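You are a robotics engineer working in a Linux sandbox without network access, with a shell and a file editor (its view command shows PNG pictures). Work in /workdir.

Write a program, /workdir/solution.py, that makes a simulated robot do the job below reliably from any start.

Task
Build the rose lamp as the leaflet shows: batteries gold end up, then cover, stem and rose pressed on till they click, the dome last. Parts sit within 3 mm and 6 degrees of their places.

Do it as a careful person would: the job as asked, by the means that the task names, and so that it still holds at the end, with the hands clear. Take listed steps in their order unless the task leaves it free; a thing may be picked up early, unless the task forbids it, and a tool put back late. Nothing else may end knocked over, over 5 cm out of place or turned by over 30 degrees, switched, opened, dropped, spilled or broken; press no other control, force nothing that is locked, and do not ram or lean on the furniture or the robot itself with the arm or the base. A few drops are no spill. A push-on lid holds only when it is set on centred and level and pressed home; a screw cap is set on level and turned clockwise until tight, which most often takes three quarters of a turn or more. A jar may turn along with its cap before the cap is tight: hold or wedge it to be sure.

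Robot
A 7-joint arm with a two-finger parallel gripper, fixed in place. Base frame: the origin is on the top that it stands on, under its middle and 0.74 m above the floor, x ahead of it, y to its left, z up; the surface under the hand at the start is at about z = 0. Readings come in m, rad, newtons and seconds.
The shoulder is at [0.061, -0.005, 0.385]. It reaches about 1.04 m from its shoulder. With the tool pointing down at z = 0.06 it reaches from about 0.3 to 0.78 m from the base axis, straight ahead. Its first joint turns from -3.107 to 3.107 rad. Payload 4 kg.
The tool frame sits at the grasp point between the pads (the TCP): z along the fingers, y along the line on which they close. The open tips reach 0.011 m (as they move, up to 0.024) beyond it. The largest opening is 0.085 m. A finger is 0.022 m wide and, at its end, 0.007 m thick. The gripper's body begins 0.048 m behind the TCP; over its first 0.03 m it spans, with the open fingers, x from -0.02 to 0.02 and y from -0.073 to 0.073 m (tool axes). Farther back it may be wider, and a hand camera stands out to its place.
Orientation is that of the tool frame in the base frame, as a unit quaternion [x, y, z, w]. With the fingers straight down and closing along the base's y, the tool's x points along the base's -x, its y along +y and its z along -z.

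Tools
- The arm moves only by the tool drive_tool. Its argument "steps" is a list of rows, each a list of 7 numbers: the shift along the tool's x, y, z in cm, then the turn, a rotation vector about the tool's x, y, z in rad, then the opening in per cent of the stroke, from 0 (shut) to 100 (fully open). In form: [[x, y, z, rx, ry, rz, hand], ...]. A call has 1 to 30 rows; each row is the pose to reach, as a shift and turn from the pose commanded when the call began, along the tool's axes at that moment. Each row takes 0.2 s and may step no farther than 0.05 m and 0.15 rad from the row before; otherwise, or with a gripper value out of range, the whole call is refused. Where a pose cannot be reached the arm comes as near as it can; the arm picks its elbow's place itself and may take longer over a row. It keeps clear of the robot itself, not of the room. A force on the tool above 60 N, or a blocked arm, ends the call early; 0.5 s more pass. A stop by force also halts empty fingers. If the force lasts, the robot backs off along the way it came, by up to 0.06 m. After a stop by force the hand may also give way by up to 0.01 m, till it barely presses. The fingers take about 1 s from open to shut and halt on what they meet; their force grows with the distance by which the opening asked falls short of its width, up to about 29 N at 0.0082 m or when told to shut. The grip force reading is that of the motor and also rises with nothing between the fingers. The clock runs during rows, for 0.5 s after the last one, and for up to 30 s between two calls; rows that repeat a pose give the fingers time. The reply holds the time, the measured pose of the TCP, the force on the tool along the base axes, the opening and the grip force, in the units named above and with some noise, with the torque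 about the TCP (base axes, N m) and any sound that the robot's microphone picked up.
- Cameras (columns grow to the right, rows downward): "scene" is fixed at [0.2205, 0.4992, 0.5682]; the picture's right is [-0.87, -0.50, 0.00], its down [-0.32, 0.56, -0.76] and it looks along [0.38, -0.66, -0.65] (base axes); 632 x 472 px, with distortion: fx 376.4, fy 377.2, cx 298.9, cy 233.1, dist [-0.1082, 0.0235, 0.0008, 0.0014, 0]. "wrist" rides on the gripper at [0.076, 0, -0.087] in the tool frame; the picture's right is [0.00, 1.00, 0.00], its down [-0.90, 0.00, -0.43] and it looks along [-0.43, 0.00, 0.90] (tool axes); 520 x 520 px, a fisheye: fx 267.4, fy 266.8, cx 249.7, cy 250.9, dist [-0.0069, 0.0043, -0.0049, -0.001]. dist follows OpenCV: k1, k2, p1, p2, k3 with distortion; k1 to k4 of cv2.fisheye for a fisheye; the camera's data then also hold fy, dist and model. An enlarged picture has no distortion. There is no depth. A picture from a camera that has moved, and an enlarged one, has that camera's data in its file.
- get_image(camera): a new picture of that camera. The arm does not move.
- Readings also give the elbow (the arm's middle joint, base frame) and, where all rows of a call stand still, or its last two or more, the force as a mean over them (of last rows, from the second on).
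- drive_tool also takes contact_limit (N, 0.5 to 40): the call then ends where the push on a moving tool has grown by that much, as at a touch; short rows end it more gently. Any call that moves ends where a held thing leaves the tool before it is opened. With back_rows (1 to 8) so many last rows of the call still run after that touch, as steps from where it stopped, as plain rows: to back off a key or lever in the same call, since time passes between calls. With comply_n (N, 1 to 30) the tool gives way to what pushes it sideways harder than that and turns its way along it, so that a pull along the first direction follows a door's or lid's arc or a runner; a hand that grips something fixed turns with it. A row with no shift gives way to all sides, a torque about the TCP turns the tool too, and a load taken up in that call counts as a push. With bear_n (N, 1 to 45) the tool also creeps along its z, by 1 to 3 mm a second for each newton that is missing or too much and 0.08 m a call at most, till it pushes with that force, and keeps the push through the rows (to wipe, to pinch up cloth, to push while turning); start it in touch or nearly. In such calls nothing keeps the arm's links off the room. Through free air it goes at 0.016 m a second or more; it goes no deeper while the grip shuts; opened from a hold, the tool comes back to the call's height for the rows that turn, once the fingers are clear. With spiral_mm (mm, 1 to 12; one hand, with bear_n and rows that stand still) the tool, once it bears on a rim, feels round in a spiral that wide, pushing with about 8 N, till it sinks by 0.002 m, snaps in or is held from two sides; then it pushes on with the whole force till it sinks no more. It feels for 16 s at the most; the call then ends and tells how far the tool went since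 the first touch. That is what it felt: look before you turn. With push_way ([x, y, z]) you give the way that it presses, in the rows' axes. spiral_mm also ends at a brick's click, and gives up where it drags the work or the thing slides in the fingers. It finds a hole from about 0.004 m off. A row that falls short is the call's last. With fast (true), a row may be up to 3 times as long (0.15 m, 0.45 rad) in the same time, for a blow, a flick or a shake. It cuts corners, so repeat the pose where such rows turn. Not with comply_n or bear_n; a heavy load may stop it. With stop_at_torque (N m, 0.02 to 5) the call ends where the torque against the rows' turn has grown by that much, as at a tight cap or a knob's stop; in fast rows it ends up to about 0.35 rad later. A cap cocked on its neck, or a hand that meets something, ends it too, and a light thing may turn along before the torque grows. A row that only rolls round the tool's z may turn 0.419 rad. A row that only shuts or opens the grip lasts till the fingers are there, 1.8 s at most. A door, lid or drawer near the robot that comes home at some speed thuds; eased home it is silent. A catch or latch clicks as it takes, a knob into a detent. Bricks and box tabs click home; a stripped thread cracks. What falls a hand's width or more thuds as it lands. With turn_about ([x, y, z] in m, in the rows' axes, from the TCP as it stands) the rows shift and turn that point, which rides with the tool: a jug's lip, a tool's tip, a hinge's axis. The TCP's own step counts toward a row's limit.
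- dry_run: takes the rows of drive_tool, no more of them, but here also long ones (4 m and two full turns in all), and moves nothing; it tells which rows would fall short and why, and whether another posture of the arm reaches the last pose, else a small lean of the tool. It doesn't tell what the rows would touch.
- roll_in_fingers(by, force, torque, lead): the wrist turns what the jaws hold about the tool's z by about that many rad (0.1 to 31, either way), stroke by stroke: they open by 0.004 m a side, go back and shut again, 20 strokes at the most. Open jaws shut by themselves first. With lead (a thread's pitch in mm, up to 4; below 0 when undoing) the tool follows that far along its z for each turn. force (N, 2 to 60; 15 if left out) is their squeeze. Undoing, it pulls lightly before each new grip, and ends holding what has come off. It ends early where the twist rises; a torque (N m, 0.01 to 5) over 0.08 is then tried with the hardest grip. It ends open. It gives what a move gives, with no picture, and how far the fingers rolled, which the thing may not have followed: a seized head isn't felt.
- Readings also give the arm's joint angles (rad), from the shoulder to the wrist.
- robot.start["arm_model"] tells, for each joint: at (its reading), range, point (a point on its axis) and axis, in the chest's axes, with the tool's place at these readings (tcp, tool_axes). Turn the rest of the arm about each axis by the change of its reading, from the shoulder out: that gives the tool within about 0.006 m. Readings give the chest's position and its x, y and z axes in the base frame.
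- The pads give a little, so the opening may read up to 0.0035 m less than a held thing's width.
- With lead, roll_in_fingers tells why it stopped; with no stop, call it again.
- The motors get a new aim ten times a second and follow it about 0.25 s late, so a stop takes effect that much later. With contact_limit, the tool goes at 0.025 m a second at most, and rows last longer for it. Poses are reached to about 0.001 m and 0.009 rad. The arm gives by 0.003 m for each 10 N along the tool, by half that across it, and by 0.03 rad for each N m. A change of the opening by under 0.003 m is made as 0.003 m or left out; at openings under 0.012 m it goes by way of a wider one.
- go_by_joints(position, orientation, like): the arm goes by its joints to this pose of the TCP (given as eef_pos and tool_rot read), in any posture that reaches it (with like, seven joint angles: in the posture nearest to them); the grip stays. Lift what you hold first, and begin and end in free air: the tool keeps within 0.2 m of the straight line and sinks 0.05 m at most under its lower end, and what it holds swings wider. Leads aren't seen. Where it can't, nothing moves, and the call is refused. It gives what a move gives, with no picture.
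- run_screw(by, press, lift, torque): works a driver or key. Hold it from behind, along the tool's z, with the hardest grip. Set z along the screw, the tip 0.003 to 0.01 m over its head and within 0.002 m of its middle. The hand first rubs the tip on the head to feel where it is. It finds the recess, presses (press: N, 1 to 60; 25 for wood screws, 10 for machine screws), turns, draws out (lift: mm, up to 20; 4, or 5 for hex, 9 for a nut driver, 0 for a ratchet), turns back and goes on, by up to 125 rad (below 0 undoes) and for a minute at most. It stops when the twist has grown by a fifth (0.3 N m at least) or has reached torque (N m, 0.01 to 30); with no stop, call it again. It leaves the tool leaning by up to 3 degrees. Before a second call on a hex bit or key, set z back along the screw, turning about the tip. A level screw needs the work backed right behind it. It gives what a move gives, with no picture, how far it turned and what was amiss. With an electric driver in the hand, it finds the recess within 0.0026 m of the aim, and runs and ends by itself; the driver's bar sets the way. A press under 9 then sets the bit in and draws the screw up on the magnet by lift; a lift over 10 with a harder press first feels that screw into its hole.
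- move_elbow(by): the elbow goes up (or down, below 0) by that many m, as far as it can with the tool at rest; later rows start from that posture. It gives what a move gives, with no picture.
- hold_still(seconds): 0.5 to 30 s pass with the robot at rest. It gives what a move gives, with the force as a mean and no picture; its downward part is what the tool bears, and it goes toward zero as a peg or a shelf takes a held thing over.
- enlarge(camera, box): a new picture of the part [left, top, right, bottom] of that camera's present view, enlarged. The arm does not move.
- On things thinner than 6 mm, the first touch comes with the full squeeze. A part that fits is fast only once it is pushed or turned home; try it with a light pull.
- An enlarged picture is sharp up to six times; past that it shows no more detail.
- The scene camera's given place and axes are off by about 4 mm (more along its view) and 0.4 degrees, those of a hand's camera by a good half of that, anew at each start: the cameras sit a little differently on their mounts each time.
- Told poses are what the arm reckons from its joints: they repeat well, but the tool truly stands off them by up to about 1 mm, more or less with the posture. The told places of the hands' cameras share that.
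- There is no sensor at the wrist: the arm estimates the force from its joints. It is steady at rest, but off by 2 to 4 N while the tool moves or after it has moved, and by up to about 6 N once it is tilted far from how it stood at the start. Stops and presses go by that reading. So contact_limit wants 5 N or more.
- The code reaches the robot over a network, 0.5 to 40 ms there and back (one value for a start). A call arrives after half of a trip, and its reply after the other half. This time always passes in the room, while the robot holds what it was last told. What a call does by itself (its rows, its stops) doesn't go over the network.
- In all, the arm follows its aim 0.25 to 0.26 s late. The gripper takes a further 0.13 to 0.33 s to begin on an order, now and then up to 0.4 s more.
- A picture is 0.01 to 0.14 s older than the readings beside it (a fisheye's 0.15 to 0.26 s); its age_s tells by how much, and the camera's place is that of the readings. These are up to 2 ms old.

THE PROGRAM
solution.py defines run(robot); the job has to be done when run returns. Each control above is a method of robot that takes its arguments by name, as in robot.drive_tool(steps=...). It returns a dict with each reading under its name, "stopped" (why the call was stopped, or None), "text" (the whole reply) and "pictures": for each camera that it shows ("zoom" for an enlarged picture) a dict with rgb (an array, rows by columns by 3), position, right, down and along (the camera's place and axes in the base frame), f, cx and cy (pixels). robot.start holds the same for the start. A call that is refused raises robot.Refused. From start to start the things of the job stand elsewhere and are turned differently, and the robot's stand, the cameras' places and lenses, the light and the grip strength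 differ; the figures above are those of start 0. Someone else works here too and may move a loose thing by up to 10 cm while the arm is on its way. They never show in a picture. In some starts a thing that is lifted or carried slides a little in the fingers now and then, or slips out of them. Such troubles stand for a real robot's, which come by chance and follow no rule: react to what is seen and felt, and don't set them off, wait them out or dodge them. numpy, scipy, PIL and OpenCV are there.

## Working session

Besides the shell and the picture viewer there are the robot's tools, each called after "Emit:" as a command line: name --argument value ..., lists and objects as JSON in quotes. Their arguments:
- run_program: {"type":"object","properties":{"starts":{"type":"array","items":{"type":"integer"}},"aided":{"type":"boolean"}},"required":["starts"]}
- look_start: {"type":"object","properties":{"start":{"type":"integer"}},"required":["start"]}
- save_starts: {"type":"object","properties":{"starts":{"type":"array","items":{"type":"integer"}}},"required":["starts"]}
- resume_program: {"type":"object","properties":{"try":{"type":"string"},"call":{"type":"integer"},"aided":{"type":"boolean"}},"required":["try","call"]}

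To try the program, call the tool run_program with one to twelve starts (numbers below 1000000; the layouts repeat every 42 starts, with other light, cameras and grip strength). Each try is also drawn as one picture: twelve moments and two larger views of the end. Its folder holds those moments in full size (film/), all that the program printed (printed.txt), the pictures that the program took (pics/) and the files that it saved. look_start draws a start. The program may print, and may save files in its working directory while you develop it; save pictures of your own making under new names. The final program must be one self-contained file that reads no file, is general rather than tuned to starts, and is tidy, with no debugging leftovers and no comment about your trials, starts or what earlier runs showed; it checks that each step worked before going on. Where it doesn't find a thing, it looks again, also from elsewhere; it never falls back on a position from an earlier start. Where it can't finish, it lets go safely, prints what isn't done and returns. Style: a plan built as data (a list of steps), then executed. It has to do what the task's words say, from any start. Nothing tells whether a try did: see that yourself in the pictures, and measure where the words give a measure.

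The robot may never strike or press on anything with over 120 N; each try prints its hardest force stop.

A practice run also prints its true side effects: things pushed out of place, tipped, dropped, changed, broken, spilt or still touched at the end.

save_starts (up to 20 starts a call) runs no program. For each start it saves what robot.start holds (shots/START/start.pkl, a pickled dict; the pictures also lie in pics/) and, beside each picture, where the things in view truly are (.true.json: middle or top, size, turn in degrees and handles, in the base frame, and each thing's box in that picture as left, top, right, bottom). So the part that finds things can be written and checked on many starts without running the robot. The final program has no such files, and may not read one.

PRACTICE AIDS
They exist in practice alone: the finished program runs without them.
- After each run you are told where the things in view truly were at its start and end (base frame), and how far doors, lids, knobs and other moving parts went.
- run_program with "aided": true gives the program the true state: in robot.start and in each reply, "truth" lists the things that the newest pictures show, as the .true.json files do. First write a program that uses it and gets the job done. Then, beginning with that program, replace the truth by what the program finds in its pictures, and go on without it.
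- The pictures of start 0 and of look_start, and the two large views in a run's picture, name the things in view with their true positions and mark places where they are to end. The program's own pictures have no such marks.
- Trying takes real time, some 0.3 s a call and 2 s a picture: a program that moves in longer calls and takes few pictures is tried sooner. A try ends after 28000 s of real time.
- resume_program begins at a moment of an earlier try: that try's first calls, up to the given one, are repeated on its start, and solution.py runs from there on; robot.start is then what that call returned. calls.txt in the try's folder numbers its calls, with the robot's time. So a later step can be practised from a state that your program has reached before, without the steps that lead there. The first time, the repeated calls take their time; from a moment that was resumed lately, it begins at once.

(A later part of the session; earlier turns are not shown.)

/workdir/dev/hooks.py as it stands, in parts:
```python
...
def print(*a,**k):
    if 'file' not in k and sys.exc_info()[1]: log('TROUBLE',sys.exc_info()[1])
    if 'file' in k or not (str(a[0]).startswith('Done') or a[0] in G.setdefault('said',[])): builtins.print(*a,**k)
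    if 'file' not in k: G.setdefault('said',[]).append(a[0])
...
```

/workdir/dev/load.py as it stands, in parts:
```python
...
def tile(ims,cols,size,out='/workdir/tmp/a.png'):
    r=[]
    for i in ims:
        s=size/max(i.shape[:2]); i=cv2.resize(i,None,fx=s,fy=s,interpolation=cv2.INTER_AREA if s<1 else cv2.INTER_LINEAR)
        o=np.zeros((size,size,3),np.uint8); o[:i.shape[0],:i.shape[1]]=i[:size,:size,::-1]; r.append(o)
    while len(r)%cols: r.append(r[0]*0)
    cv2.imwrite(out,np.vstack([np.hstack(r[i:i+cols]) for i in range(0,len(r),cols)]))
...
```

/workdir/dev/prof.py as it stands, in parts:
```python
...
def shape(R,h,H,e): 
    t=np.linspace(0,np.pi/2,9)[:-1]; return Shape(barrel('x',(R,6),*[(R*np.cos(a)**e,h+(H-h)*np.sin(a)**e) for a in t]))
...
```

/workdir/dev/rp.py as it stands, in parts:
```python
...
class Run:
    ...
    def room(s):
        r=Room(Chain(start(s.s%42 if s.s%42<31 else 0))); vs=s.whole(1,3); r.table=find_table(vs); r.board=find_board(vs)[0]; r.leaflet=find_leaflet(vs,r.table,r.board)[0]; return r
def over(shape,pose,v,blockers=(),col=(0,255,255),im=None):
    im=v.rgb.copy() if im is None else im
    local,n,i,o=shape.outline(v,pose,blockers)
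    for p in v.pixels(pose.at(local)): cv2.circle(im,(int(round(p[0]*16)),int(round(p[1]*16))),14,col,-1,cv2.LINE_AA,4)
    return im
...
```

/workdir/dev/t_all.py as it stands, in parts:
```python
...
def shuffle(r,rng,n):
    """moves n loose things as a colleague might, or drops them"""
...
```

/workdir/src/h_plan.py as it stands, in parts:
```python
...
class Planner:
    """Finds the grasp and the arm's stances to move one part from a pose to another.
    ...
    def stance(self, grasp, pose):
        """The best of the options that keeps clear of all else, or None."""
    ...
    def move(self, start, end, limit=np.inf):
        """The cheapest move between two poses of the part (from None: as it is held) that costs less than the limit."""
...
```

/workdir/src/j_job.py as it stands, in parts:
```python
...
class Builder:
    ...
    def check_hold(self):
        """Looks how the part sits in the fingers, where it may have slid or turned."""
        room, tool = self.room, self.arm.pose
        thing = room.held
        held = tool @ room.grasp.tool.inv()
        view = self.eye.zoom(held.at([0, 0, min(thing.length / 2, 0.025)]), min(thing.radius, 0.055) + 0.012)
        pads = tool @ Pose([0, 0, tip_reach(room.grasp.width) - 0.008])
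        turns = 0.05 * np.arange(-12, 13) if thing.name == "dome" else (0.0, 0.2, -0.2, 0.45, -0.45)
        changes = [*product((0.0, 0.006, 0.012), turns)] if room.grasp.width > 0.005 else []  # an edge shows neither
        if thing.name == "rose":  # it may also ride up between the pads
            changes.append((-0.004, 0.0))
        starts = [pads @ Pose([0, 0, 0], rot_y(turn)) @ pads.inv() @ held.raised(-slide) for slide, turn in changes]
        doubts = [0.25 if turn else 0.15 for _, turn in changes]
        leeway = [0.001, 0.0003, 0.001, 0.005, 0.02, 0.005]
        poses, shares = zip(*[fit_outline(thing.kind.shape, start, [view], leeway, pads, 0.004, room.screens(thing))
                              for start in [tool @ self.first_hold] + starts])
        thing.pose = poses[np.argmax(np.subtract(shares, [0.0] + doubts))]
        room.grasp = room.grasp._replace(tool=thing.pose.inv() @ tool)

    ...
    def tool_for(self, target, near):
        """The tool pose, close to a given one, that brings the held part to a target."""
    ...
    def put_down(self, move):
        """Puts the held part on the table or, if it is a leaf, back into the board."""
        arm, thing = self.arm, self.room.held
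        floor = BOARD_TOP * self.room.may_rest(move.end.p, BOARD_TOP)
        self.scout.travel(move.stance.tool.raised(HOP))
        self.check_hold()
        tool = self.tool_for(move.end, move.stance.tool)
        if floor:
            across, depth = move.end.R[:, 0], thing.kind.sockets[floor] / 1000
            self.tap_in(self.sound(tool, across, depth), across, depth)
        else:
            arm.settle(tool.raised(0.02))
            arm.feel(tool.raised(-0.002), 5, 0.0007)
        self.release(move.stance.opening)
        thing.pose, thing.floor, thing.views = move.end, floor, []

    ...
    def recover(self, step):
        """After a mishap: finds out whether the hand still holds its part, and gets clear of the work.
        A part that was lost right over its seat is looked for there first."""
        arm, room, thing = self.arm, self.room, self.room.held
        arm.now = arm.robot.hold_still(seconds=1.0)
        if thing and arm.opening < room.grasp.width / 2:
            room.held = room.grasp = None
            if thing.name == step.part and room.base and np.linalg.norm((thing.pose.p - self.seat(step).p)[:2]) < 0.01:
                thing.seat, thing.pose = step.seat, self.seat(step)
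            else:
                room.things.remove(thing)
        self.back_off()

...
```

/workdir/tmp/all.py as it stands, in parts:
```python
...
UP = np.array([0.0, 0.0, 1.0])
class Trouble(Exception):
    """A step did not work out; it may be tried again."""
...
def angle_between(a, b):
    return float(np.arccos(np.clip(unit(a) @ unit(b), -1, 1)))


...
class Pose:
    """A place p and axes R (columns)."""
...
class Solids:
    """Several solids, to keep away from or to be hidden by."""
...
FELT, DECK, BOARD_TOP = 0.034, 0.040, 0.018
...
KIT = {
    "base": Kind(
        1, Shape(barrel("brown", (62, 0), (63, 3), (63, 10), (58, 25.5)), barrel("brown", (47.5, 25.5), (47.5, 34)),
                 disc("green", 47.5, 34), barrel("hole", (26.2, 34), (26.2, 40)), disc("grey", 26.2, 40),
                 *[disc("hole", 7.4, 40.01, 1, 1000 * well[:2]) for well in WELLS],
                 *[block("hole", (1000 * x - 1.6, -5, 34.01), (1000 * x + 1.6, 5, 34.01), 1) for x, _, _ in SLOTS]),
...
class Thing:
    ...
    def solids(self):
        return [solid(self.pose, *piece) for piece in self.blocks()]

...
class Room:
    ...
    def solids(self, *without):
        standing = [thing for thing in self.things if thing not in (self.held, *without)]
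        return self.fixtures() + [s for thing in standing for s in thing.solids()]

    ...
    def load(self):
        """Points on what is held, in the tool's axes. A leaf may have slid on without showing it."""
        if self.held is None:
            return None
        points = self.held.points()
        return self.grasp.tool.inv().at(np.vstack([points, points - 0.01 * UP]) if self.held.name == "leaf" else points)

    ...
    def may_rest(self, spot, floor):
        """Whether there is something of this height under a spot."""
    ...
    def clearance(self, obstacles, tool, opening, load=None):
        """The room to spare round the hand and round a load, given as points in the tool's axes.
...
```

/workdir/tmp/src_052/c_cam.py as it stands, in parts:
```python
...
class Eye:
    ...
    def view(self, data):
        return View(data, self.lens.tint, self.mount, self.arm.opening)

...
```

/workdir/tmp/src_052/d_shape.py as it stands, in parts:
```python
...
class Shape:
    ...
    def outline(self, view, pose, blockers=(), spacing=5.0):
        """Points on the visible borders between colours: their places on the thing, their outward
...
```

View /workdir/tmp/a.png

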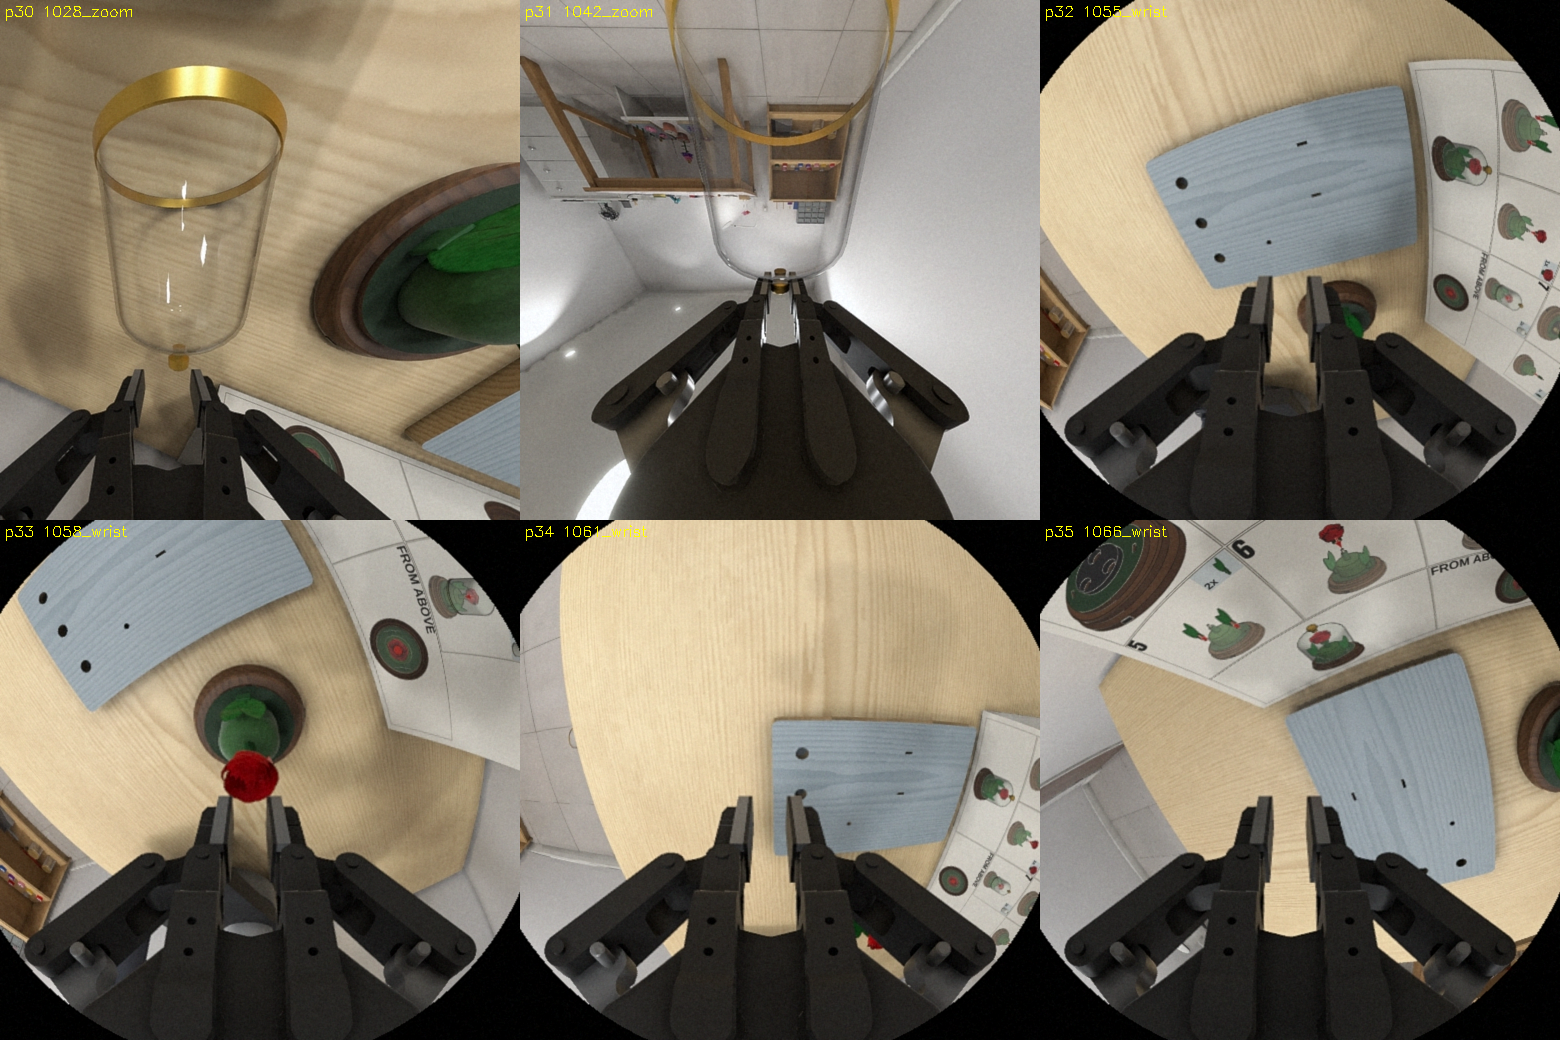

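```bash
cd /workdir/dev; cat > t55.py <<'E'
from rp import *
R=Run('055_start353'); F=[f for f in pickle.load(open(R.d+'/fits.pkl','rb')) if f[0]==31 and f[1]==['dome']]
R.mount=F[0][8]; v=R.view(31,0.0196); sh=KIT['dome'].shape; print(len(F))
ims=[]
for k,f in enumerate(F[:26]):
    a,b=Pose(f[2],f[3]),Pose(f[4],f[5]); n=len(sh.outline(v,b)[0])
    print(k,'tilt %.0f -> %.0f share %.2f n %d'%(np.degrees(angle_between(a.axis,UP)),np.degrees(angle_between(b.axis,UP)),f[6],n))
    if k in (0,11,12,14,20,25): ims.append(over(sh,b,v))
tile(ims,3,520)
E
python3 t55.py; sed -n '/^def find_edges/,/^def fit_outline/p' ../src/d_shape.py; sed -n '/^COLOURS/,/^class Eye/p' ../src/c_cam.py
```

```text
76
0 tilt 0 -> 0 share 0.19 n 304
1 tilt 34 -> 35 share 0.21 n 174
2 tilt 31 -> 31 share 0.08 n 185
3 tilt 28 -> 28 share 0.10 n 201
4 tilt 26 -> 26 share 0.12 n 214
5 tilt 23 -> 22 share 0.12 n 235
6 tilt 20 -> 19 share 0.16 n 249
7 tilt 17 -> 17 share 0.23 n 262
8 tilt 14 -> 14 share 0.21 n 262
9 tilt 11 -> 11 share 0.22 n 262
10 tilt 8 -> 7 share 0.32 n 272
11 tilt 5 -> 6 share 0.43 n 276
12 tilt 3 -> 3 share 0.57 n 284
13 tilt 0 -> 0 share 0.19 n 304
14 tilt 3 -> 3 share 0.15 n 323
15 tilt 6 -> 6 share 0.16 n 356
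16 tilt 9 -> 8 share 0.15 n 394
17 tilt 12 -> 11 share 0.12 n 444
18 tilt 15 -> 14 share 0.09 n 304
19 tilt 17 -> 17 share 0.09 n 311
20 tilt 20 -> 20 share 0.05 n 343
21 tilt 23 -> 23 share 0.05 n 1243
22 tilt 26 -> 27 share 0.05 n 1054
23 tilt 29 -> 29 share 0.02 n 688
24 tilt 32 -> 32 share 0.00 n 8
25 tilt 35 -> 35 share 0.00 n 0
def find_edges(view, at, normal, inside, outside, reach):
    """Searches along each normal for the border. Gives its offset in pixels and its strength."""
    width = 2 if reach <= 4 else 4
    steps = np.arange(-reach - width - 1, reach + width + 2, dtype=np.float32)
    tangent = normal[:, ::-1] * [1, -1]
    lines = at[:, None] + steps[None, :, None] * normal[:, None]

    def jump(profile):
        total = np.cumsum(profile, axis=1)
        n = len(steps) - 2 * width
        before = total[:, width - 1:width - 1 + n] - total[:, :n] + profile[:, :n]
        return (total[:, 2 * width:] - total[:, width:width + n] - before) / width

    rgb = sum(sample(view.rgb, lines + s * tangent[:, None]).astype(np.float32) for s in (-1.5, 0, 1.5)) / 3
    contrast = np.linalg.norm(jump(rgb), axis=2)
    fits = np.zeros(lines.shape[:2], np.float32)
    for names, sign in ((inside, -1), (outside, 1)):
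        for name in set(names) & set(COLOURS):
            fits[names == name] += sign * sample(view.colour(name), lines[names == name])
    offsets = steps[width:-width]
    score = (np.clip(jump(fits), -0.1, 1) + 0.15) * np.sqrt(contrast) * np.exp(-0.4 * (offsets / (reach + 1)) ** 2)
    rows = np.arange(len(at))
    best = 1 + np.argmax(score[:, 1:-1], axis=1)
    for _ in range(2):
        near = np.clip(best[:, None] + [-1, 0, 1], 1, len(offsets) - 2)
        best = near[rows, np.argmax(contrast[rows[:, None], near], axis=1)]
    left, peak, right = (contrast[rows, best + s] for s in (-1, 0, 1))
    shift = np.clip(0.5 * (left - right) / np.minimum(left - 2 * peak + right, -1e-3), -1, 1)
    strength = soft(peak - 14, 8) * (peak >= np.maximum(left, right)) * soft(score[rows, best] - 1.2, 1.0)
    return offsets[best] + shift, strength


def fit_outline(shape, pose, views, leeway, frame=None, reach=0.006, blockers=(), mount=None):
COLOURS = {
    "green": lambda a, b, v: soft(np.minimum(-a, 0.02 - b) - 0.07, 0.05) * soft(-a - b - 0.14, 0.06),
    "red": lambda a, b, v: soft(a - 0.75, 0.15) * soft(a - b - 0.6, 0.15) * soft(b + 0.45, 0.15),
    "gold": lambda a, b, v: (soft(-b - 0.5 * a - 0.36, 0.07) * soft(a + 0.03, 0.05) * soft(-b - 1.6 * a, 0.1)
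                             * soft(v - 0.3, 0.1)),
    "navy": lambda a, b, v: (soft(0.43 + 1.2 * np.maximum(b - 0.03, 0) - v, 0.07) * soft(b + 0.16, 0.06)
                             * soft(0.2 - a, 0.05) * soft(a + 1.5 * b + 0.15, 0.1)),
    "brown": lambda a, b, v: soft(a - 0.24, 0.06) * soft(0.75 - a, 0.1) * soft(b + 0.55, 0.1) * soft(0.85 - v, 0.1),
    "grey": lambda a, b, v: soft(0.13 - np.abs(a), 0.05) * soft(0.17 - np.abs(b), 0.05) * soft(0.7 - v, 0.1),
    "hole": lambda a, b, v: soft(0.24 - v, 0.08),
    "dark": lambda a, b, v: soft(0.4 - v, 0.1) * soft(0.17 - np.abs(a), 0.06),
    "board": lambda a, b, v: soft(b - a - 0.01, 0.025) * soft(0.1 - np.abs(b), 0.03) * soft(v - 0.35, 0.08),
    "paper": lambda a, b, v: soft(b + 0.16, 0.04) * soft(a - b - 0.02, 0.03) * soft(v - 0.55, 0.1),
    "table": lambda a, b, v: (soft(a - b - 0.26, 0.04) * soft(b + 0.42, 0.05) * soft(0.24 - a, 0.04)
                              * soft(v - 0.35, 0.1)),
}


class View:
    """One picture with its camera. For the wrist camera, mount holds the correction of its told place
    (first three numbers) and axes (last three), and opening tells where the fingers hide things."""

    def __init__(self, data, tint=None, mount=None, opening=None):
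        self.rgb = np.asarray(data["rgb"])
        self.tint = tint or tint_of(self.rgb)
        u, _, v = np.linalg.svd(np.column_stack([data["right"], data["down"], data["along"]]))
        self.told = Pose(data["position"], u @ v)
        self.mount = mount
        tool = self.told @ CAMERA.inv()
        self.hand = [] if opening is None else [solid(tool, *corners) for corners in hand_blocks(opening)]
        self.f = np.array([data["f"], data.get("fy", data["f"])])
        self.centre = np.array([data["cx"], data["cy"]])
        self.model = data.get("model")
        self.dist = np.array(data["dist"], float) if self.model else None
        self.size = np.array(self.rgb.shape[1::-1])
        self.maps = {}

    @property
    def pose(self):
        return self.told if self.mount is None else self.told @ Pose(self.mount[:3], spin(self.mount[3:]))

    def pixels(self, points, pose=None):
        """Where points lie in the picture."""
        pose = pose or self.pose
        v = (np.asarray(points, float) - pose.p) @ pose.R
        if self.model == "fisheye":
            r = np.maximum(np.linalg.norm(v[..., :2], axis=-1, keepdims=True), 1e-12)
            t = np.minimum(np.arctan2(r, v[..., 2:]), 1.45)
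            xy = v[..., :2] / r * t * (1 + sum(k * t ** (2 * i + 2) for i, k in enumerate(self.dist)))
        else:
            xy = v[..., :2] / np.maximum(v[..., 2:], 1e-4)
            if self.model:
                square = np.minimum(np.sum(xy ** 2, axis=-1, keepdims=True), 3.0)
                xy = xy * (1 + self.dist[0] * square + self.dist[1] * square ** 2)
        return xy * self.f + self.centre

    def rays(self, pixels):
        """The directions, in the base frame, in which pixels look."""
        xy = (np.asarray(pixels, float) - self.centre) / self.f
        if self.model == "fisheye":
            r = t = np.maximum(np.linalg.norm(xy, axis=-1, keepdims=True), 1e-12)
            for _ in range(5):
                t = r / (1 + sum(k * t ** (2 * i + 2) for i, k in enumerate(self.dist)))
            v = np.concatenate([xy / r * np.sin(t), np.cos(t)], -1)
        else:
            v = unit(np.concatenate([xy, np.ones_like(xy[..., :1])], -1))
        return v @ self.pose.R.T

    def ground(self, pixels, height):
        """Where the rays through these pixels meet a level plane."""
        rays, eye = self.rays(pixels), self.pose.p
        return eye + rays * (height - eye[2]) / np.minimum(rays[..., 2:], -1e-3)

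    def shows(self, pixels, margin=0):
        return np.all((pixels >= margin) & (pixels <= self.size - 1 - margin), axis=-1)

    def colour(self, name):
        """How much each pixel looks like a colour, from 0 to 1."""
        if name not in self.maps:
            a, b, light = hues(self.rgb)
            a, b = a - self.tint[0], b - self.tint[1]
            burnt = self.rgb[..., 0] >= BURNT
            warmth = np.where(a - b > 0.14, 1.0, 0.25)[burnt]  # at least the table's, or that of white paper
            a[burnt], b[burnt] = np.maximum(a[burnt], warmth * WOOD[0]), np.minimum(b[burnt], warmth * WOOD[1])
            self.maps[name] = COLOURS[name](a, b, light).astype(np.float32)
        return self.maps[name]

    def clear(self):
        """The pixels that show the room, not the hand or the rim of the lens."""
        if "clear" not in self.maps:
            grid = np.stack(np.meshgrid(*[np.arange(1.5, n, 4) for n in self.size]), -1)
            rays, eye = self.rays(grid).reshape(-1, 3), self.told.p
            clear = rays @ self.told.axis > np.cos(rad(61))
            if self.hand:
                clear &= ~Solids(self.hand).hide(eye, eye + rays, 0.002)
            self.maps["clear"] = cv2.resize(clear.reshape(grid.shape[:2]).astype(np.uint8), self.rgb.shape[1::-1]) > 0
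        return self.maps["clear"]


class Eye:
```

View /workdir/tmp/a.png

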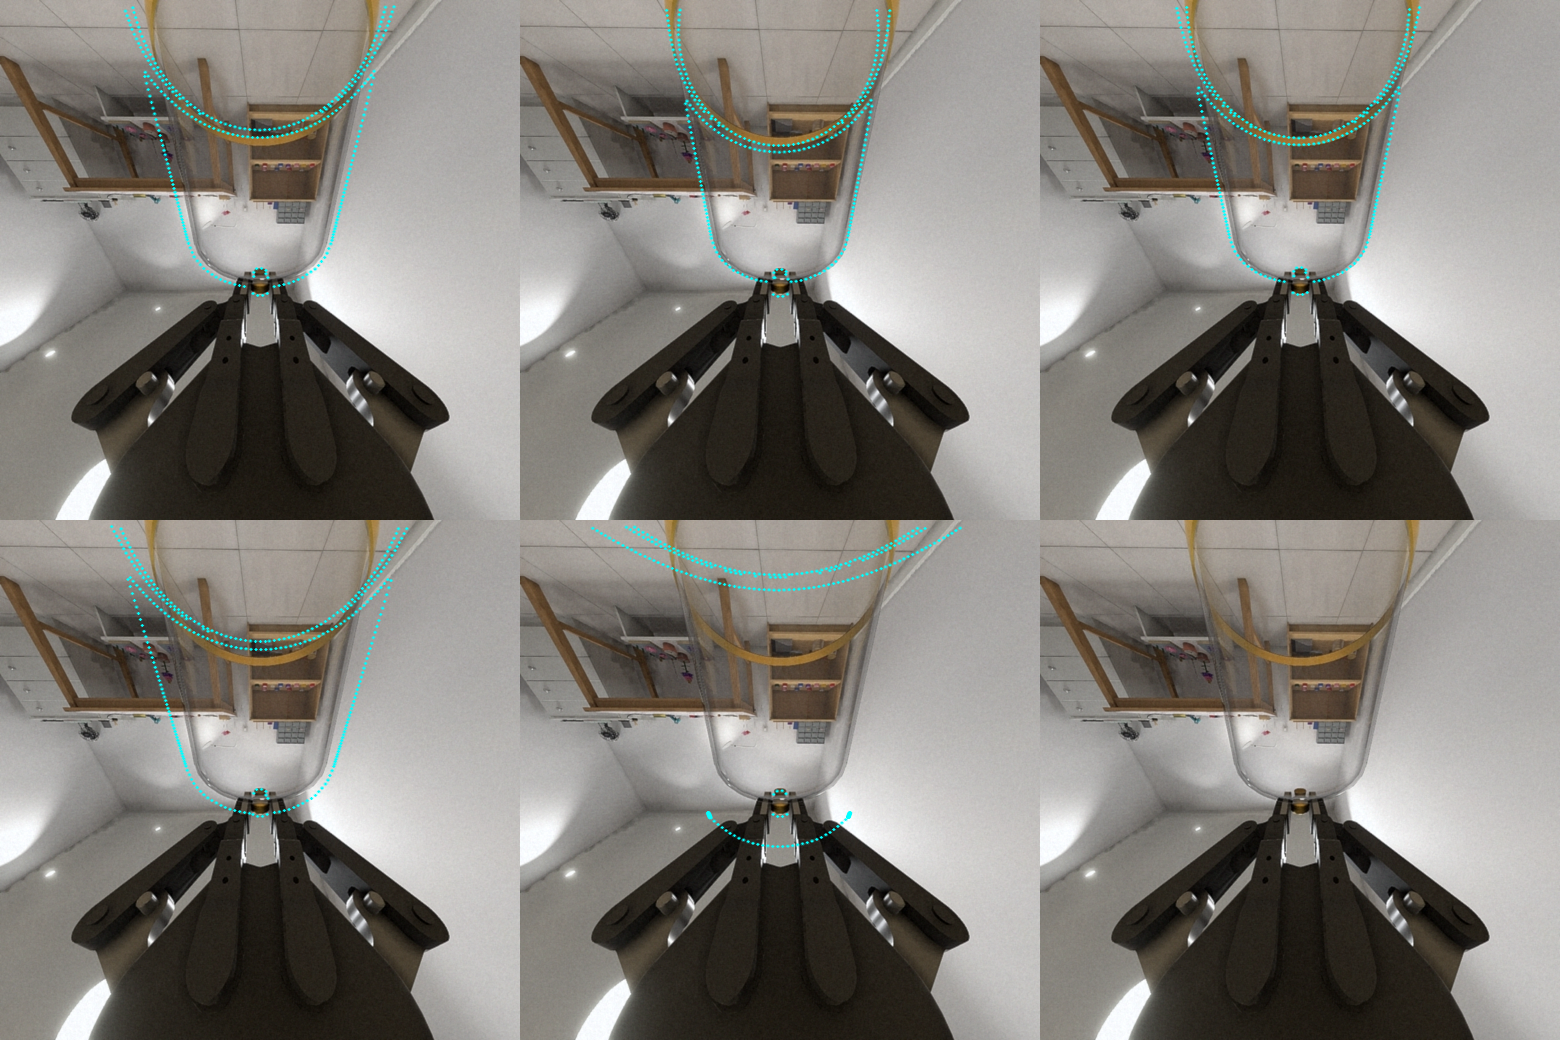

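```bash
cd /workdir; python3 - <<'E'
p='src/j_job.py'; s=open(p).read()
old='''        thing.pose = poses[np.argmax(np.subtract(shares, [0.0] + doubts))]
'''
new='''        seen = np.array([1 + len(thing.kind.shape.outline(view, pose)[0]) for pose in poses])
        weights = np.minimum(2 * seen / seen[0], 1)  # a guess that leaves little to be seen proves little
        thing.pose = poses[np.argmax(weights * shares - ([0.0] + doubts))]
'''
assert old in s; s=s.replace(old,new)
old='''        tool = self.tool_for(move.end, move.stance.tool)
        if floor:
'''
new='''        tool = self.tool_for(move.end, move.stance.tool)
        if room.clearance(Solids(room.solids()), tool, arm.opening) < -0.006:
            raise Trouble("the %s has turned in the fingers" % thing.name)
        if floor:
'''
assert old in s; s=s.replace(old,new)
old='''        arm, thing = self.arm, self.room.held
        floor = BOARD_TOP * self.room.may_rest(move.end.p, BOARD_TOP)
'''
new='''        arm, room, thing = self.arm, self.room, self.room.held
        floor = BOARD_TOP * room.may_rest(move.end.p, BOARD_TOP)
'''
assert old in s; s=s.replace(old,new)
open(p,'w').write(s)
E
cat > dev/forcedrag.py <<'E'

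# ---- test: a toppled dome is first dragged some way at random
_nm=Planner.next_move
Planner.next_move=lambda s,seat: None if s.thing.toppled and s.thing in s.room.things and s.thing is not s.room.held and not s.room.drags else _nm(s,seat)
_wo=Planner.ways_out
def ways_out(s):
    w=_wo(s)
    if s.thing.toppled and not s.room.drags: w=w[:len(w)*2//3+1]; np.random.default_rng(int(1e7*abs(s.room.board.p[1]))%100000).shuffle(w)
    return w
Planner.ways_out=ways_out
E
./build.sh dev/hooks.py dev/topple.py dev/forcedrag.py
```

```text
(no output)
```

Emit:
run_program --starts '[353,352,351,347,346,345,344,343,342,337,339,340]' --aided true

```text
start 353: the program ran to its end; ended at 442 s after 320 calls; force stops 0; side effects: rl dome on the floor; picture: runs/056_start353/film.png
truly, at the start (base frame, m): lamp base middle [0.237, 0.337, 0.02], turned 71.0 degrees; battery middle [-0.075, 0.579, 0.025], turned 114.0 degrees; battery middle [0.066, 0.558, 0.025], turned 118.0 degrees; battery middle [0.337, 0.687, 0.025], turned 158.0 degrees; leaf pick middle [0.25, 0.605, 0.042], turned -90.0 degrees; leaf pick middle [0.25, 0.545, 0.042], turned -90.0 degrees; lamp dome middle [0.263, 0.13, 0.072], turned -120.0 degrees; battery cover middle [0.32, 0.5, 0.037], turned -90.0 degrees; light stem middle [0.293, 0.683, 0.006], turned 84.0 degrees; lamp rose middle [0.201, 0.663, 0.02], turned -107.0 degrees; rose lamp leaflet middle [0.484, 0.46, 0.133], turned -89.0 degrees; lamp parts board middle [0.22, 0.545, 0.009], turned -90.0 degrees
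truly, at the end (base frame, m): lamp base middle [0.237, 0.337, 0.02], turned 71.0 degrees; battery middle [-0.075, 0.579, 0.025], turned 114.0 degrees; battery middle [0.066, 0.558, 0.025], turned 118.0 degrees; battery middle [0.337, 0.687, 0.025], turned 158.0 degrees; leaf pick middle [0.25, 0.605, 0.042], turned -90.0 degrees; lamp dome middle [-0.765, -0.275, -0.687], turned -139.0 degrees; battery cover middle [0.32, 0.5, 0.037], turned -90.0 degrees; light stem middle [0.293, 0.683, 0.006], turned 84.0 degrees; lamp rose middle [0.201, 0.663, 0.02], turned -107.0 degrees; lamp parts board middle [0.22, 0.545, 0.009], turned -90.0 degrees
set the dome over it all: dropped
set the dome over it all: no dome is to be found
Stopped: searched in vain for: dome. Not done: set the dome over it all.

start 352: the program ran to its end; ended at 489 s after 282 calls; force stops 0; side effects: none; picture: runs/056_start352/film.png
truly, at the start (base frame, m): lamp base middle [0.424, 0.159, 0.02], turned -44.0 degrees; battery middle [0.542, 0.515, 0.025], turned 81.0 degrees; battery middle [0.594, 0.502, 0.025], turned 129.0 degrees; battery middle [0.667, 0.428, 0.025], turned -18.0 degrees; leaf pick middle [0.64, 0.357, 0.042], turned -135.0 degrees; leaf pick middle [0.598, 0.315, 0.042], turned -135.0 degrees; lamp dome middle [0.319, 0.033, 0.072], turned 40.0 degrees; battery cover middle [0.615, 0.233, 0.037], turned -135.0 degrees; light stem middle [0.516, 0.332, 0.029], turned -135.0 degrees; lamp rose middle [0.722, 0.389, 0.02], turned 0.0 degrees; lamp parts board middle [0.576, 0.336, 0.009], turned -135.0 degrees; rose lamp leaflet middle [0.705, 0.092, 0.133], turned -134.0 degrees
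truly, at the end (base frame, m): lamp base middle [0.424, 0.159, 0.02], turned -44.0 degrees; battery middle [0.542, 0.515, 0.025], turned 81.0 degrees; battery middle [0.594, 0.502, 0.025], turned 129.0 degrees; battery middle [0.667, 0.428, 0.025], turned -18.0 degrees; leaf pick middle [0.64, 0.357, 0.042], turned -135.0 degrees; leaf pick middle [0.598, 0.315, 0.042], turned -135.0 degrees; lamp dome middle [0.425, 0.159, 0.099], turned -17.0 degrees; battery cover middle [0.615, 0.233, 0.037], turned -135.0 degrees; light stem middle [0.516, 0.332, 0.029], turned -135.0 degrees; lamp rose middle [0.722, 0.389, 0.02], turned 0.0 degrees; rose lamp leaflet middle [0.705, 0.092, 0.133], turned -134.0 degrees; lamp parts board middle [0.576, 0.336, 0.009], turned -135.0 degrees
set the dome over it all: dropped

start 351: the program ran to its end; ended at 772 s after 391 calls; force stops 0; side effects: none; picture: runs/056_start351/film.png
truly, at the start (base frame, m): lamp base middle [0.409, 0.171, 0.02], turned -146.0 degrees; battery middle [0.468, 0.548, 0.025], turned 163.0 degrees; battery middle [0.478, 0.459, 0.025], turned -164.0 degrees; battery middle [0.705, 0.42, 0.025], turned -168.0 degrees; leaf pick middle [0.675, 0.322, 0.042], turned -135.0 degrees; leaf pick middle [0.633, 0.279, 0.042], turned -135.0 degrees; lamp dome middle [0.399, -0.03, 0.072], turned 131.0 degrees; battery cover middle [0.651, 0.198, 0.037], turned -135.0 degrees; light stem middle [0.732, 0.363, 0.006], turned -75.0 degrees; lamp rose middle [0.518, 0.392, 0.038], turned -47.0 degrees; lamp parts board middle [0.612, 0.301, 0.009], turned -135.0 degrees
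truly, at the end (base frame, m): lamp base middle [0.409, 0.171, 0.02], turned -146.0 degrees; battery middle [0.468, 0.548, 0.025], turned 163.0 degrees; battery middle [0.478, 0.459, 0.025], turned -164.0 degrees; battery middle [0.705, 0.42, 0.025], turned -168.0 degrees; leaf pick middle [0.675, 0.322, 0.042], turned -135.0 degrees; leaf pick middle [0.633, 0.279, 0.042], turned -135.0 degrees; lamp dome middle [0.409, 0.172, 0.099], turned 73.0 degrees; battery cover middle [0.651, 0.198, 0.037], turned -135.0 degrees; light stem middle [0.732, 0.363, 0.006], turned -75.0 degrees; lamp rose middle [0.518, 0.392, 0.038], turned -47.0 degrees; lamp parts board middle [0.612, 0.301, 0.009], turned -135.0 degrees; rose lamp leaflet middle [0.742, 0.059, 0.133], turned -134.0 degrees
set the dome over it all: the dome is no longer where it was
set the dome over it all: dropped

start 347: the program ran to its end; ended at 653 s after 354 calls; force stops 0; side effects: none; picture: runs/056_start347/film.png
truly, at the start (base frame, m): lamp base middle [0.277, 0.111, 0.02], turned 92.0 degrees; battery middle [0.443, 0.493, 0.025], turned -120.0 degrees; battery middle [0.58, 0.362, 0.025], turned 137.0 degrees; battery middle [0.428, 0.272, 0.029], turned -135.0 degrees; leaf pick middle [0.605, 0.251, 0.042], turned -135.0 degrees; leaf pick middle [0.562, 0.208, 0.042], turned -135.0 degrees; lamp dome middle [0.315, -0.113, 0.072], turned -24.0 degrees; battery cover middle [0.58, 0.127, 0.037], turned -135.0 degrees; light stem middle [0.481, 0.226, 0.029], turned -135.0 degrees; lamp rose middle [0.659, 0.204, 0.038], turned -140.0 degrees; rose lamp leaflet middle [0.657, -0.028, 0.133], turned -135.0 degrees
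truly, at the end (base frame, m): lamp base middle [0.277, 0.111, 0.02], turned 92.0 degrees; battery middle [0.443, 0.493, 0.025], turned -120.0 degrees; battery middle [0.58, 0.362, 0.025], turned 137.0 degrees; battery middle [0.428, 0.272, 0.029], turned -135.0 degrees; leaf pick middle [0.605, 0.251, 0.042], turned -135.0 degrees; leaf pick middle [0.562, 0.208, 0.042], turned -135.0 degrees; lamp dome middle [0.277, 0.111, 0.099], turned -103.0 degrees; battery cover middle [0.58, 0.127, 0.037], turned -135.0 degrees; light stem middle [0.481, 0.226, 0.029], turned -135.0 degrees; lamp rose middle [0.659, 0.204, 0.038], turned -140.0 degrees; lamp parts board middle [0.541, 0.23, 0.009], turned -135.0 degrees; rose lamp leaflet middle [0.658, -0.033, 0.133], turned -134.0 degrees
set the dome over it all: dropped

start 346: the program ran to its end; ended at 543 s after 275 calls; force stops 0; side effects: none; picture: runs/056_start346/film.png
truly, at the start (base frame, m): lamp base middle [0.378, -0.044, 0.02], turned -19.0 degrees; battery middle [0.785, -0.035, 0.025], turned 120.0 degrees; battery middle [0.686, 0.046, 0.025], turned 3.0 degrees; battery middle [0.595, -0.06, 0.029], turned -180.0 degrees; leaf pick middle [0.705, -0.2, 0.042], turned -180.0 degrees; leaf pick middle [0.645, -0.2, 0.042], turned -180.0 degrees; lamp dome middle [0.311, -0.212, 0.072], turned -167.0 degrees; battery cover middle [0.6, -0.27, 0.037], turned -180.0 degrees; light stem middle [0.777, -0.255, 0.006], turned -153.0 degrees; lamp rose middle [0.801, -0.111, 0.02], turned 173.0 degrees; rose lamp leaflet middle [0.558, -0.427, 0.133], turned 180.0 degrees; lamp parts board middle [0.645, -0.17, 0.009], turned -180.0 degrees
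truly, at the end (base frame, m): lamp base middle [0.378, -0.044, 0.02], turned -19.0 degrees; battery middle [0.785, -0.035, 0.025], turned 120.0 degrees; battery middle [0.686, 0.046, 0.025], turned 3.0 degrees; battery middle [0.595, -0.06, 0.029], turned -180.0 degrees; leaf pick middle [0.705, -0.2, 0.042], turned -180.0 degrees; leaf pick middle [0.645, -0.2, 0.042], turned -180.0 degrees; lamp dome middle [0.378, -0.044, 0.099], turned -121.0 degrees; battery cover middle [0.6, -0.27, 0.037], turned -180.0 degrees; light stem middle [0.777, -0.255, 0.006], turned -153.0 degrees; lamp rose middle [0.801, -0.111, 0.02], turned 173.0 degrees; lamp parts board middle [0.645, -0.17, 0.009], turned -180.0 degrees; rose lamp leaflet middle [0.558, -0.427, 0.133], turned 180.0 degrees
set the dome over it all: dropped

start 345: the program ran to its end; ended at 521 s after 283 calls; force stops 0; side effects: none; picture: runs/056_start345/film.png
truly, at the start (base frame, m): lamp base middle [0.485, 0.123, 0.02], turned 41.0 degrees; battery middle [0.557, 0.462, 0.025], turned 34.0 degrees; battery middle [0.631, 0.46, 0.025], turned 106.0 degrees; battery middle [0.518, 0.355, 0.025], turned -102.0 degrees; leaf pick middle [0.711, 0.286, 0.042], turned -135.0 degrees; leaf pick middle [0.668, 0.244, 0.042], turned -135.0 degrees; lamp dome middle [0.377, -0.034, 0.072], turned -155.0 degrees; battery cover middle [0.686, 0.162, 0.037], turned -135.0 degrees; light stem middle [0.723, 0.395, 0.006], turned 96.0 degrees; lamp rose middle [0.772, 0.324, 0.02], turned -48.0 degrees; rose lamp leaflet middle [0.763, 0.007, 0.133], turned -135.0 degrees
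truly, at the end (base frame, m): lamp base middle [0.485, 0.123, 0.02], turned 41.0 degrees; battery middle [0.557, 0.462, 0.025], turned 34.0 degrees; battery middle [0.631, 0.46, 0.025], turned 106.0 degrees; battery middle [0.518, 0.355, 0.025], turned -102.0 degrees; leaf pick middle [0.711, 0.286, 0.042], turned -135.0 degrees; leaf pick middle [0.668, 0.244, 0.042], turned -135.0 degrees; lamp dome middle [0.485, 0.124, 0.099], turned 109.0 degrees; battery cover middle [0.686, 0.162, 0.037], turned -135.0 degrees; light stem middle [0.723, 0.395, 0.006], turned 96.0 degrees; lamp rose middle [0.772, 0.324, 0.02], turned -48.0 degrees; lamp parts board middle [0.647, 0.265, 0.009], turned -135.0 degrees; rose lamp leaflet middle [0.763, 0.007, 0.133], turned -135.0 degrees
set the dome over it all: dropped

start 344: the program ran to its end; ended at 516 s after 266 calls; force stops 0; side effects: none; picture: runs/056_start344/film.png
truly, at the start (base frame, m): lamp base middle [0.335, 0.173, 0.02], turned 4.0 degrees; battery middle [0.599, 0.414, 0.025], turned 151.0 degrees; battery middle [0.412, 0.43, 0.025], turned -96.0 degrees; battery middle [0.447, 0.352, 0.025], turned 88.0 degrees; leaf pick middle [0.64, 0.286, 0.042], turned -135.0 degrees; leaf pick middle [0.598, 0.244, 0.042], turned -135.0 degrees; lamp dome middle [0.401, -0.036, 0.072], turned -125.0 degrees; battery cover middle [0.615, 0.163, 0.037], turned -135.0 degrees; light stem middle [0.516, 0.262, 0.029], turned -135.0 degrees; lamp rose middle [0.574, 0.467, 0.02], turned -168.0 degrees; lamp parts board middle [0.576, 0.265, 0.009], turned -135.0 degrees; rose lamp leaflet middle [0.693, 0.007, 0.133], turned -135.0 degrees
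truly, at the end (base frame, m): lamp base middle [0.275, 0.233, 0.02], turned 4.0 degrees; battery middle [0.599, 0.414, 0.025], turned 151.0 degrees; battery middle [0.412, 0.43, 0.025], turned -96.0 degrees; battery middle [0.447, 0.352, 0.025], turned 88.0 degrees; leaf pick middle [0.64, 0.286, 0.042], turned -135.0 degrees; leaf pick middle [0.598, 0.244, 0.042], turned -135.0 degrees; lamp dome middle [0.275, 0.234, 0.099], turned -4.0 degrees; battery cover middle [0.615, 0.163, 0.037], turned -135.0 degrees; light stem middle [0.516, 0.262, 0.029], turned -135.0 degrees; lamp rose middle [0.574, 0.467, 0.02], turned -168.0 degrees; lamp parts board middle [0.576, 0.265, 0.009], turned -135.0 degrees
set the dome over it all: dropped

start 343: the program ran to its end; ended at 332 s after 146 calls; force stops 0; side effects: none; picture: runs/056_start343/film.png
truly, at the start (base frame, m): lamp base middle [0.216, 0.285, 0.02], turned 172.0 degrees; battery middle [0.166, 0.644, 0.025], turned 55.0 degrees; battery middle [0.232, 0.671, 0.025], turned 102.0 degrees; battery middle [0.313, 0.703, 0.025], turned 10.0 degrees; leaf pick middle [0.35, 0.605, 0.042], turned -90.0 degrees; leaf pick middle [0.35, 0.545, 0.042], turned -90.0 degrees; lamp dome middle [0.374, 0.213, 0.072], turned 90.0 degrees; battery cover middle [0.42, 0.5, 0.037], turned -90.0 degrees; light stem middle [0.421, 0.672, 0.006], turned 166.0 degrees; lamp rose middle [0.303, 0.497, 0.038], turned 4.0 degrees; rose lamp leaflet middle [0.579, 0.472, 0.133], turned -90.0 degrees
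truly, at the end (base frame, m): lamp base middle [0.216, 0.285, 0.02], turned 172.0 degrees; battery middle [0.166, 0.644, 0.025], turned 55.0 degrees; battery middle [0.232, 0.671, 0.025], turned 102.0 degrees; battery middle [0.313, 0.703, 0.025], turned 10.0 degrees; leaf pick middle [0.35, 0.605, 0.042], turned -90.0 degrees; leaf pick middle [0.35, 0.545, 0.042], turned -90.0 degrees; lamp dome middle [0.573, 0.084, 0.052], turned 22.0 degrees; battery cover middle [0.42, 0.5, 0.037], turned -90.0 degrees; light stem middle [0.421, 0.672, 0.006], turned 166.0 degrees; lamp rose middle [0.303, 0.497, 0.038], turned 4.0 degrees; rose lamp leaflet middle [0.579, 0.472, 0.133], turned -90.0 degrees
set the dome over it all: dropped
Stopped: list index out of range. Not done: set the dome over it all.

start 342: the program ran to its end; ended at 615 s after 345 calls; force stops 0; side effects: none; picture: runs/056_start342/film.png
truly, at the start (base frame, m): lamp base middle [0.383, 0.169, 0.02], turned -13.0 degrees; battery middle [0.505, 0.424, 0.025], turned 17.0 degrees; battery middle [0.653, 0.447, 0.025], turned 87.0 degrees; battery middle [0.812, 0.329, 0.025], turned -24.0 degrees; leaf pick middle [0.705, 0.276, 0.042], turned -135.0 degrees; leaf pick middle [0.662, 0.234, 0.042], turned -135.0 degrees; lamp dome middle [0.43, -0.076, 0.072], turned 127.0 degrees; battery cover middle [0.68, 0.152, 0.037], turned -135.0 degrees; light stem middle [0.581, 0.251, 0.029], turned -135.0 degrees; lamp rose middle [0.672, 0.329, 0.038], turned -148.0 degrees; rose lamp leaflet middle [0.773, 0.016, 0.133], turned -136.0 degrees; lamp parts board middle [0.641, 0.255, 0.009], turned -135.0 degrees
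truly, at the end (base frame, m): lamp base middle [0.383, 0.169, 0.02], turned -13.0 degrees; battery middle [0.505, 0.424, 0.025], turned 17.0 degrees; battery middle [0.653, 0.447, 0.025], turned 87.0 degrees; battery middle [0.812, 0.329, 0.025], turned -24.0 degrees; leaf pick middle [0.705, 0.276, 0.042], turned -135.0 degrees; leaf pick middle [0.662, 0.234, 0.042], turned -135.0 degrees; lamp dome middle [0.383, 0.17, 0.099], turned 161.0 degrees; battery cover middle [0.68, 0.152, 0.037], turned -135.0 degrees; light stem middle [0.581, 0.251, 0.029], turned -135.0 degrees; lamp rose middle [0.672, 0.329, 0.038], turned -148.0 degrees; lamp parts board middle [0.641, 0.255, 0.009], turned -135.0 degrees; rose lamp leaflet middle [0.773, 0.016, 0.133], turned -136.0 degrees
set the dome over it all: dropped

start 337: the program ran to its end; ended at 567 s after 301 calls; force stops 0; side effects: none; picture: runs/056_start337/film.png
truly, at the start (base frame, m): lamp base middle [0.342, 0.183, 0.02], turned -21.0 degrees; battery middle [0.509, 0.471, 0.025], turned 132.0 degrees; battery middle [0.503, 0.342, 0.029], turned -137.0 degrees; battery middle [0.463, 0.304, 0.029], turned -137.0 degrees; leaf pick middle [0.639, 0.276, 0.042], turned -137.0 degrees; leaf pick middle [0.595, 0.235, 0.042], turned -137.0 degrees; lamp dome middle [0.36, -0.036, 0.072], turned 57.0 degrees; battery cover middle [0.609, 0.153, 0.037], turned -137.0 degrees; light stem middle [0.514, 0.256, 0.029], turned -137.0 degrees; lamp rose middle [0.679, 0.352, 0.02], turned -141.0 degrees; rose lamp leaflet middle [0.693, 0.007, 0.133], turned -135.0 degrees; lamp parts board middle [0.574, 0.257, 0.009], turned -137.0 degrees
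truly, at the end (base frame, m): lamp base middle [0.342, 0.183, 0.02], turned -21.0 degrees; battery middle [0.509, 0.471, 0.025], turned 132.0 degrees; battery middle [0.503, 0.342, 0.029], turned -137.0 degrees; battery middle [0.463, 0.304, 0.029], turned -137.0 degrees; leaf pick middle [0.639, 0.276, 0.042], turned -137.0 degrees; leaf pick middle [0.595, 0.235, 0.042], turned -137.0 degrees; lamp dome middle [0.342, 0.184, 0.099], turned -37.0 degrees; battery cover middle [0.609, 0.153, 0.037], turned -137.0 degrees; light stem middle [0.514, 0.256, 0.029], turned -137.0 degrees; lamp rose middle [0.679, 0.352, 0.02], turned -141.0 degrees; lamp parts board middle [0.574, 0.257, 0.009], turned -137.0 degrees; rose lamp leaflet middle [0.693, 0.007, 0.133], turned -135.0 degrees
set the dome over it all: dropped

start 339: the program ran to its end; ended at 465 s after 240 calls; force stops 0; side effects: none; picture: runs/056_start339/film.png
truly, at the start (base frame, m): lamp base middle [0.463, 0.155, 0.02], turned -140.0 degrees; battery middle [0.57, 0.433, 0.025], turned 169.0 degrees; battery middle [0.482, 0.438, 0.025], turned -138.0 degrees; battery middle [0.72, 0.371, 0.025], turned 76.0 degrees; leaf pick middle [0.711, 0.286, 0.042], turned -135.0 degrees; leaf pick middle [0.668, 0.244, 0.042], turned -135.0 degrees; lamp dome middle [0.342, -0.043, 0.072], turned -155.0 degrees; battery cover middle [0.686, 0.162, 0.037], turned -135.0 degrees; light stem middle [0.789, 0.316, 0.006], turned 127.0 degrees; lamp rose middle [0.626, 0.21, 0.038], turned 70.0 degrees
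truly, at the end (base frame, m): lamp base middle [0.463, 0.155, 0.02], turned -140.0 degrees; battery middle [0.57, 0.433, 0.025], turned 169.0 degrees; battery middle [0.482, 0.438, 0.025], turned -138.0 degrees; battery middle [0.72, 0.371, 0.025], turned 76.0 degrees; leaf pick middle [0.668, 0.244, 0.042], turned -135.0 degrees; lamp dome middle [0.463, 0.155, 0.099], turned 73.0 degrees; battery cover middle [0.686, 0.162, 0.037], turned -135.0 degrees; light stem middle [0.789, 0.316, 0.006], turned 127.0 degrees; lamp rose middle [0.626, 0.21, 0.038], turned 70.0 degrees; lamp parts board middle [0.647, 0.265, 0.009], turned -135.0 degrees; rose lamp leaflet middle [0.75, -0.01, 0.133], turned -135.0 degrees
set the dome over it all: dropped

start 340: the program ran to its end; ended at 554 s after 292 calls; force stops 0; side effects: none; picture: runs/056_start340/film.png
truly, at the start (base frame, m): lamp base middle [0.348, -0.142, 0.02], turned -5.0 degrees; battery middle [0.593, -0.013, 0.025], turned 165.0 degrees; battery middle [0.644, -0.039, 0.025], turned -40.0 degrees; battery middle [0.707, -0.136, 0.025], turned -10.0 degrees; leaf pick middle [0.605, -0.3, 0.042], turned -180.0 degrees; leaf pick middle [0.545, -0.3, 0.042], turned 180.0 degrees; lamp dome middle [0.182, -0.286, 0.072], turned -164.0 degrees; battery cover middle [0.5, -0.37, 0.037], turned 180.0 degrees; light stem middle [0.675, -0.237, 0.006], turned 94.0 degrees; lamp rose middle [0.589, -0.375, 0.038], turned 135.0 degrees; lamp parts board middle [0.545, -0.27, 0.009], turned -180.0 degrees
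truly, at the end (base frame, m): lamp base middle [0.348, -0.142, 0.02], turned -5.0 degrees; battery middle [0.593, -0.013, 0.025], turned 165.0 degrees; battery middle [0.644, -0.039, 0.025], turned -40.0 degrees; battery middle [0.707, -0.136, 0.025], turned -10.0 degrees; leaf pick middle [0.605, -0.3, 0.042], turned -180.0 degrees; leaf pick middle [0.545, -0.3, 0.042], turned 180.0 degrees; lamp dome middle [0.348, -0.142, 0.099], turned -137.0 degrees; battery cover middle [0.5, -0.37, 0.037], turned 180.0 degrees; light stem middle [0.675, -0.237, 0.006], turned 94.0 degrees; lamp rose middle [0.589, -0.375, 0.038], turned 135.0 degrees; lamp parts board middle [0.545, -0.27, 0.009], turned -180.0 degrees; rose lamp leaflet middle [0.45, -0.533, 0.133], turned -179.0 degrees
set the dome over it all: dropped
```

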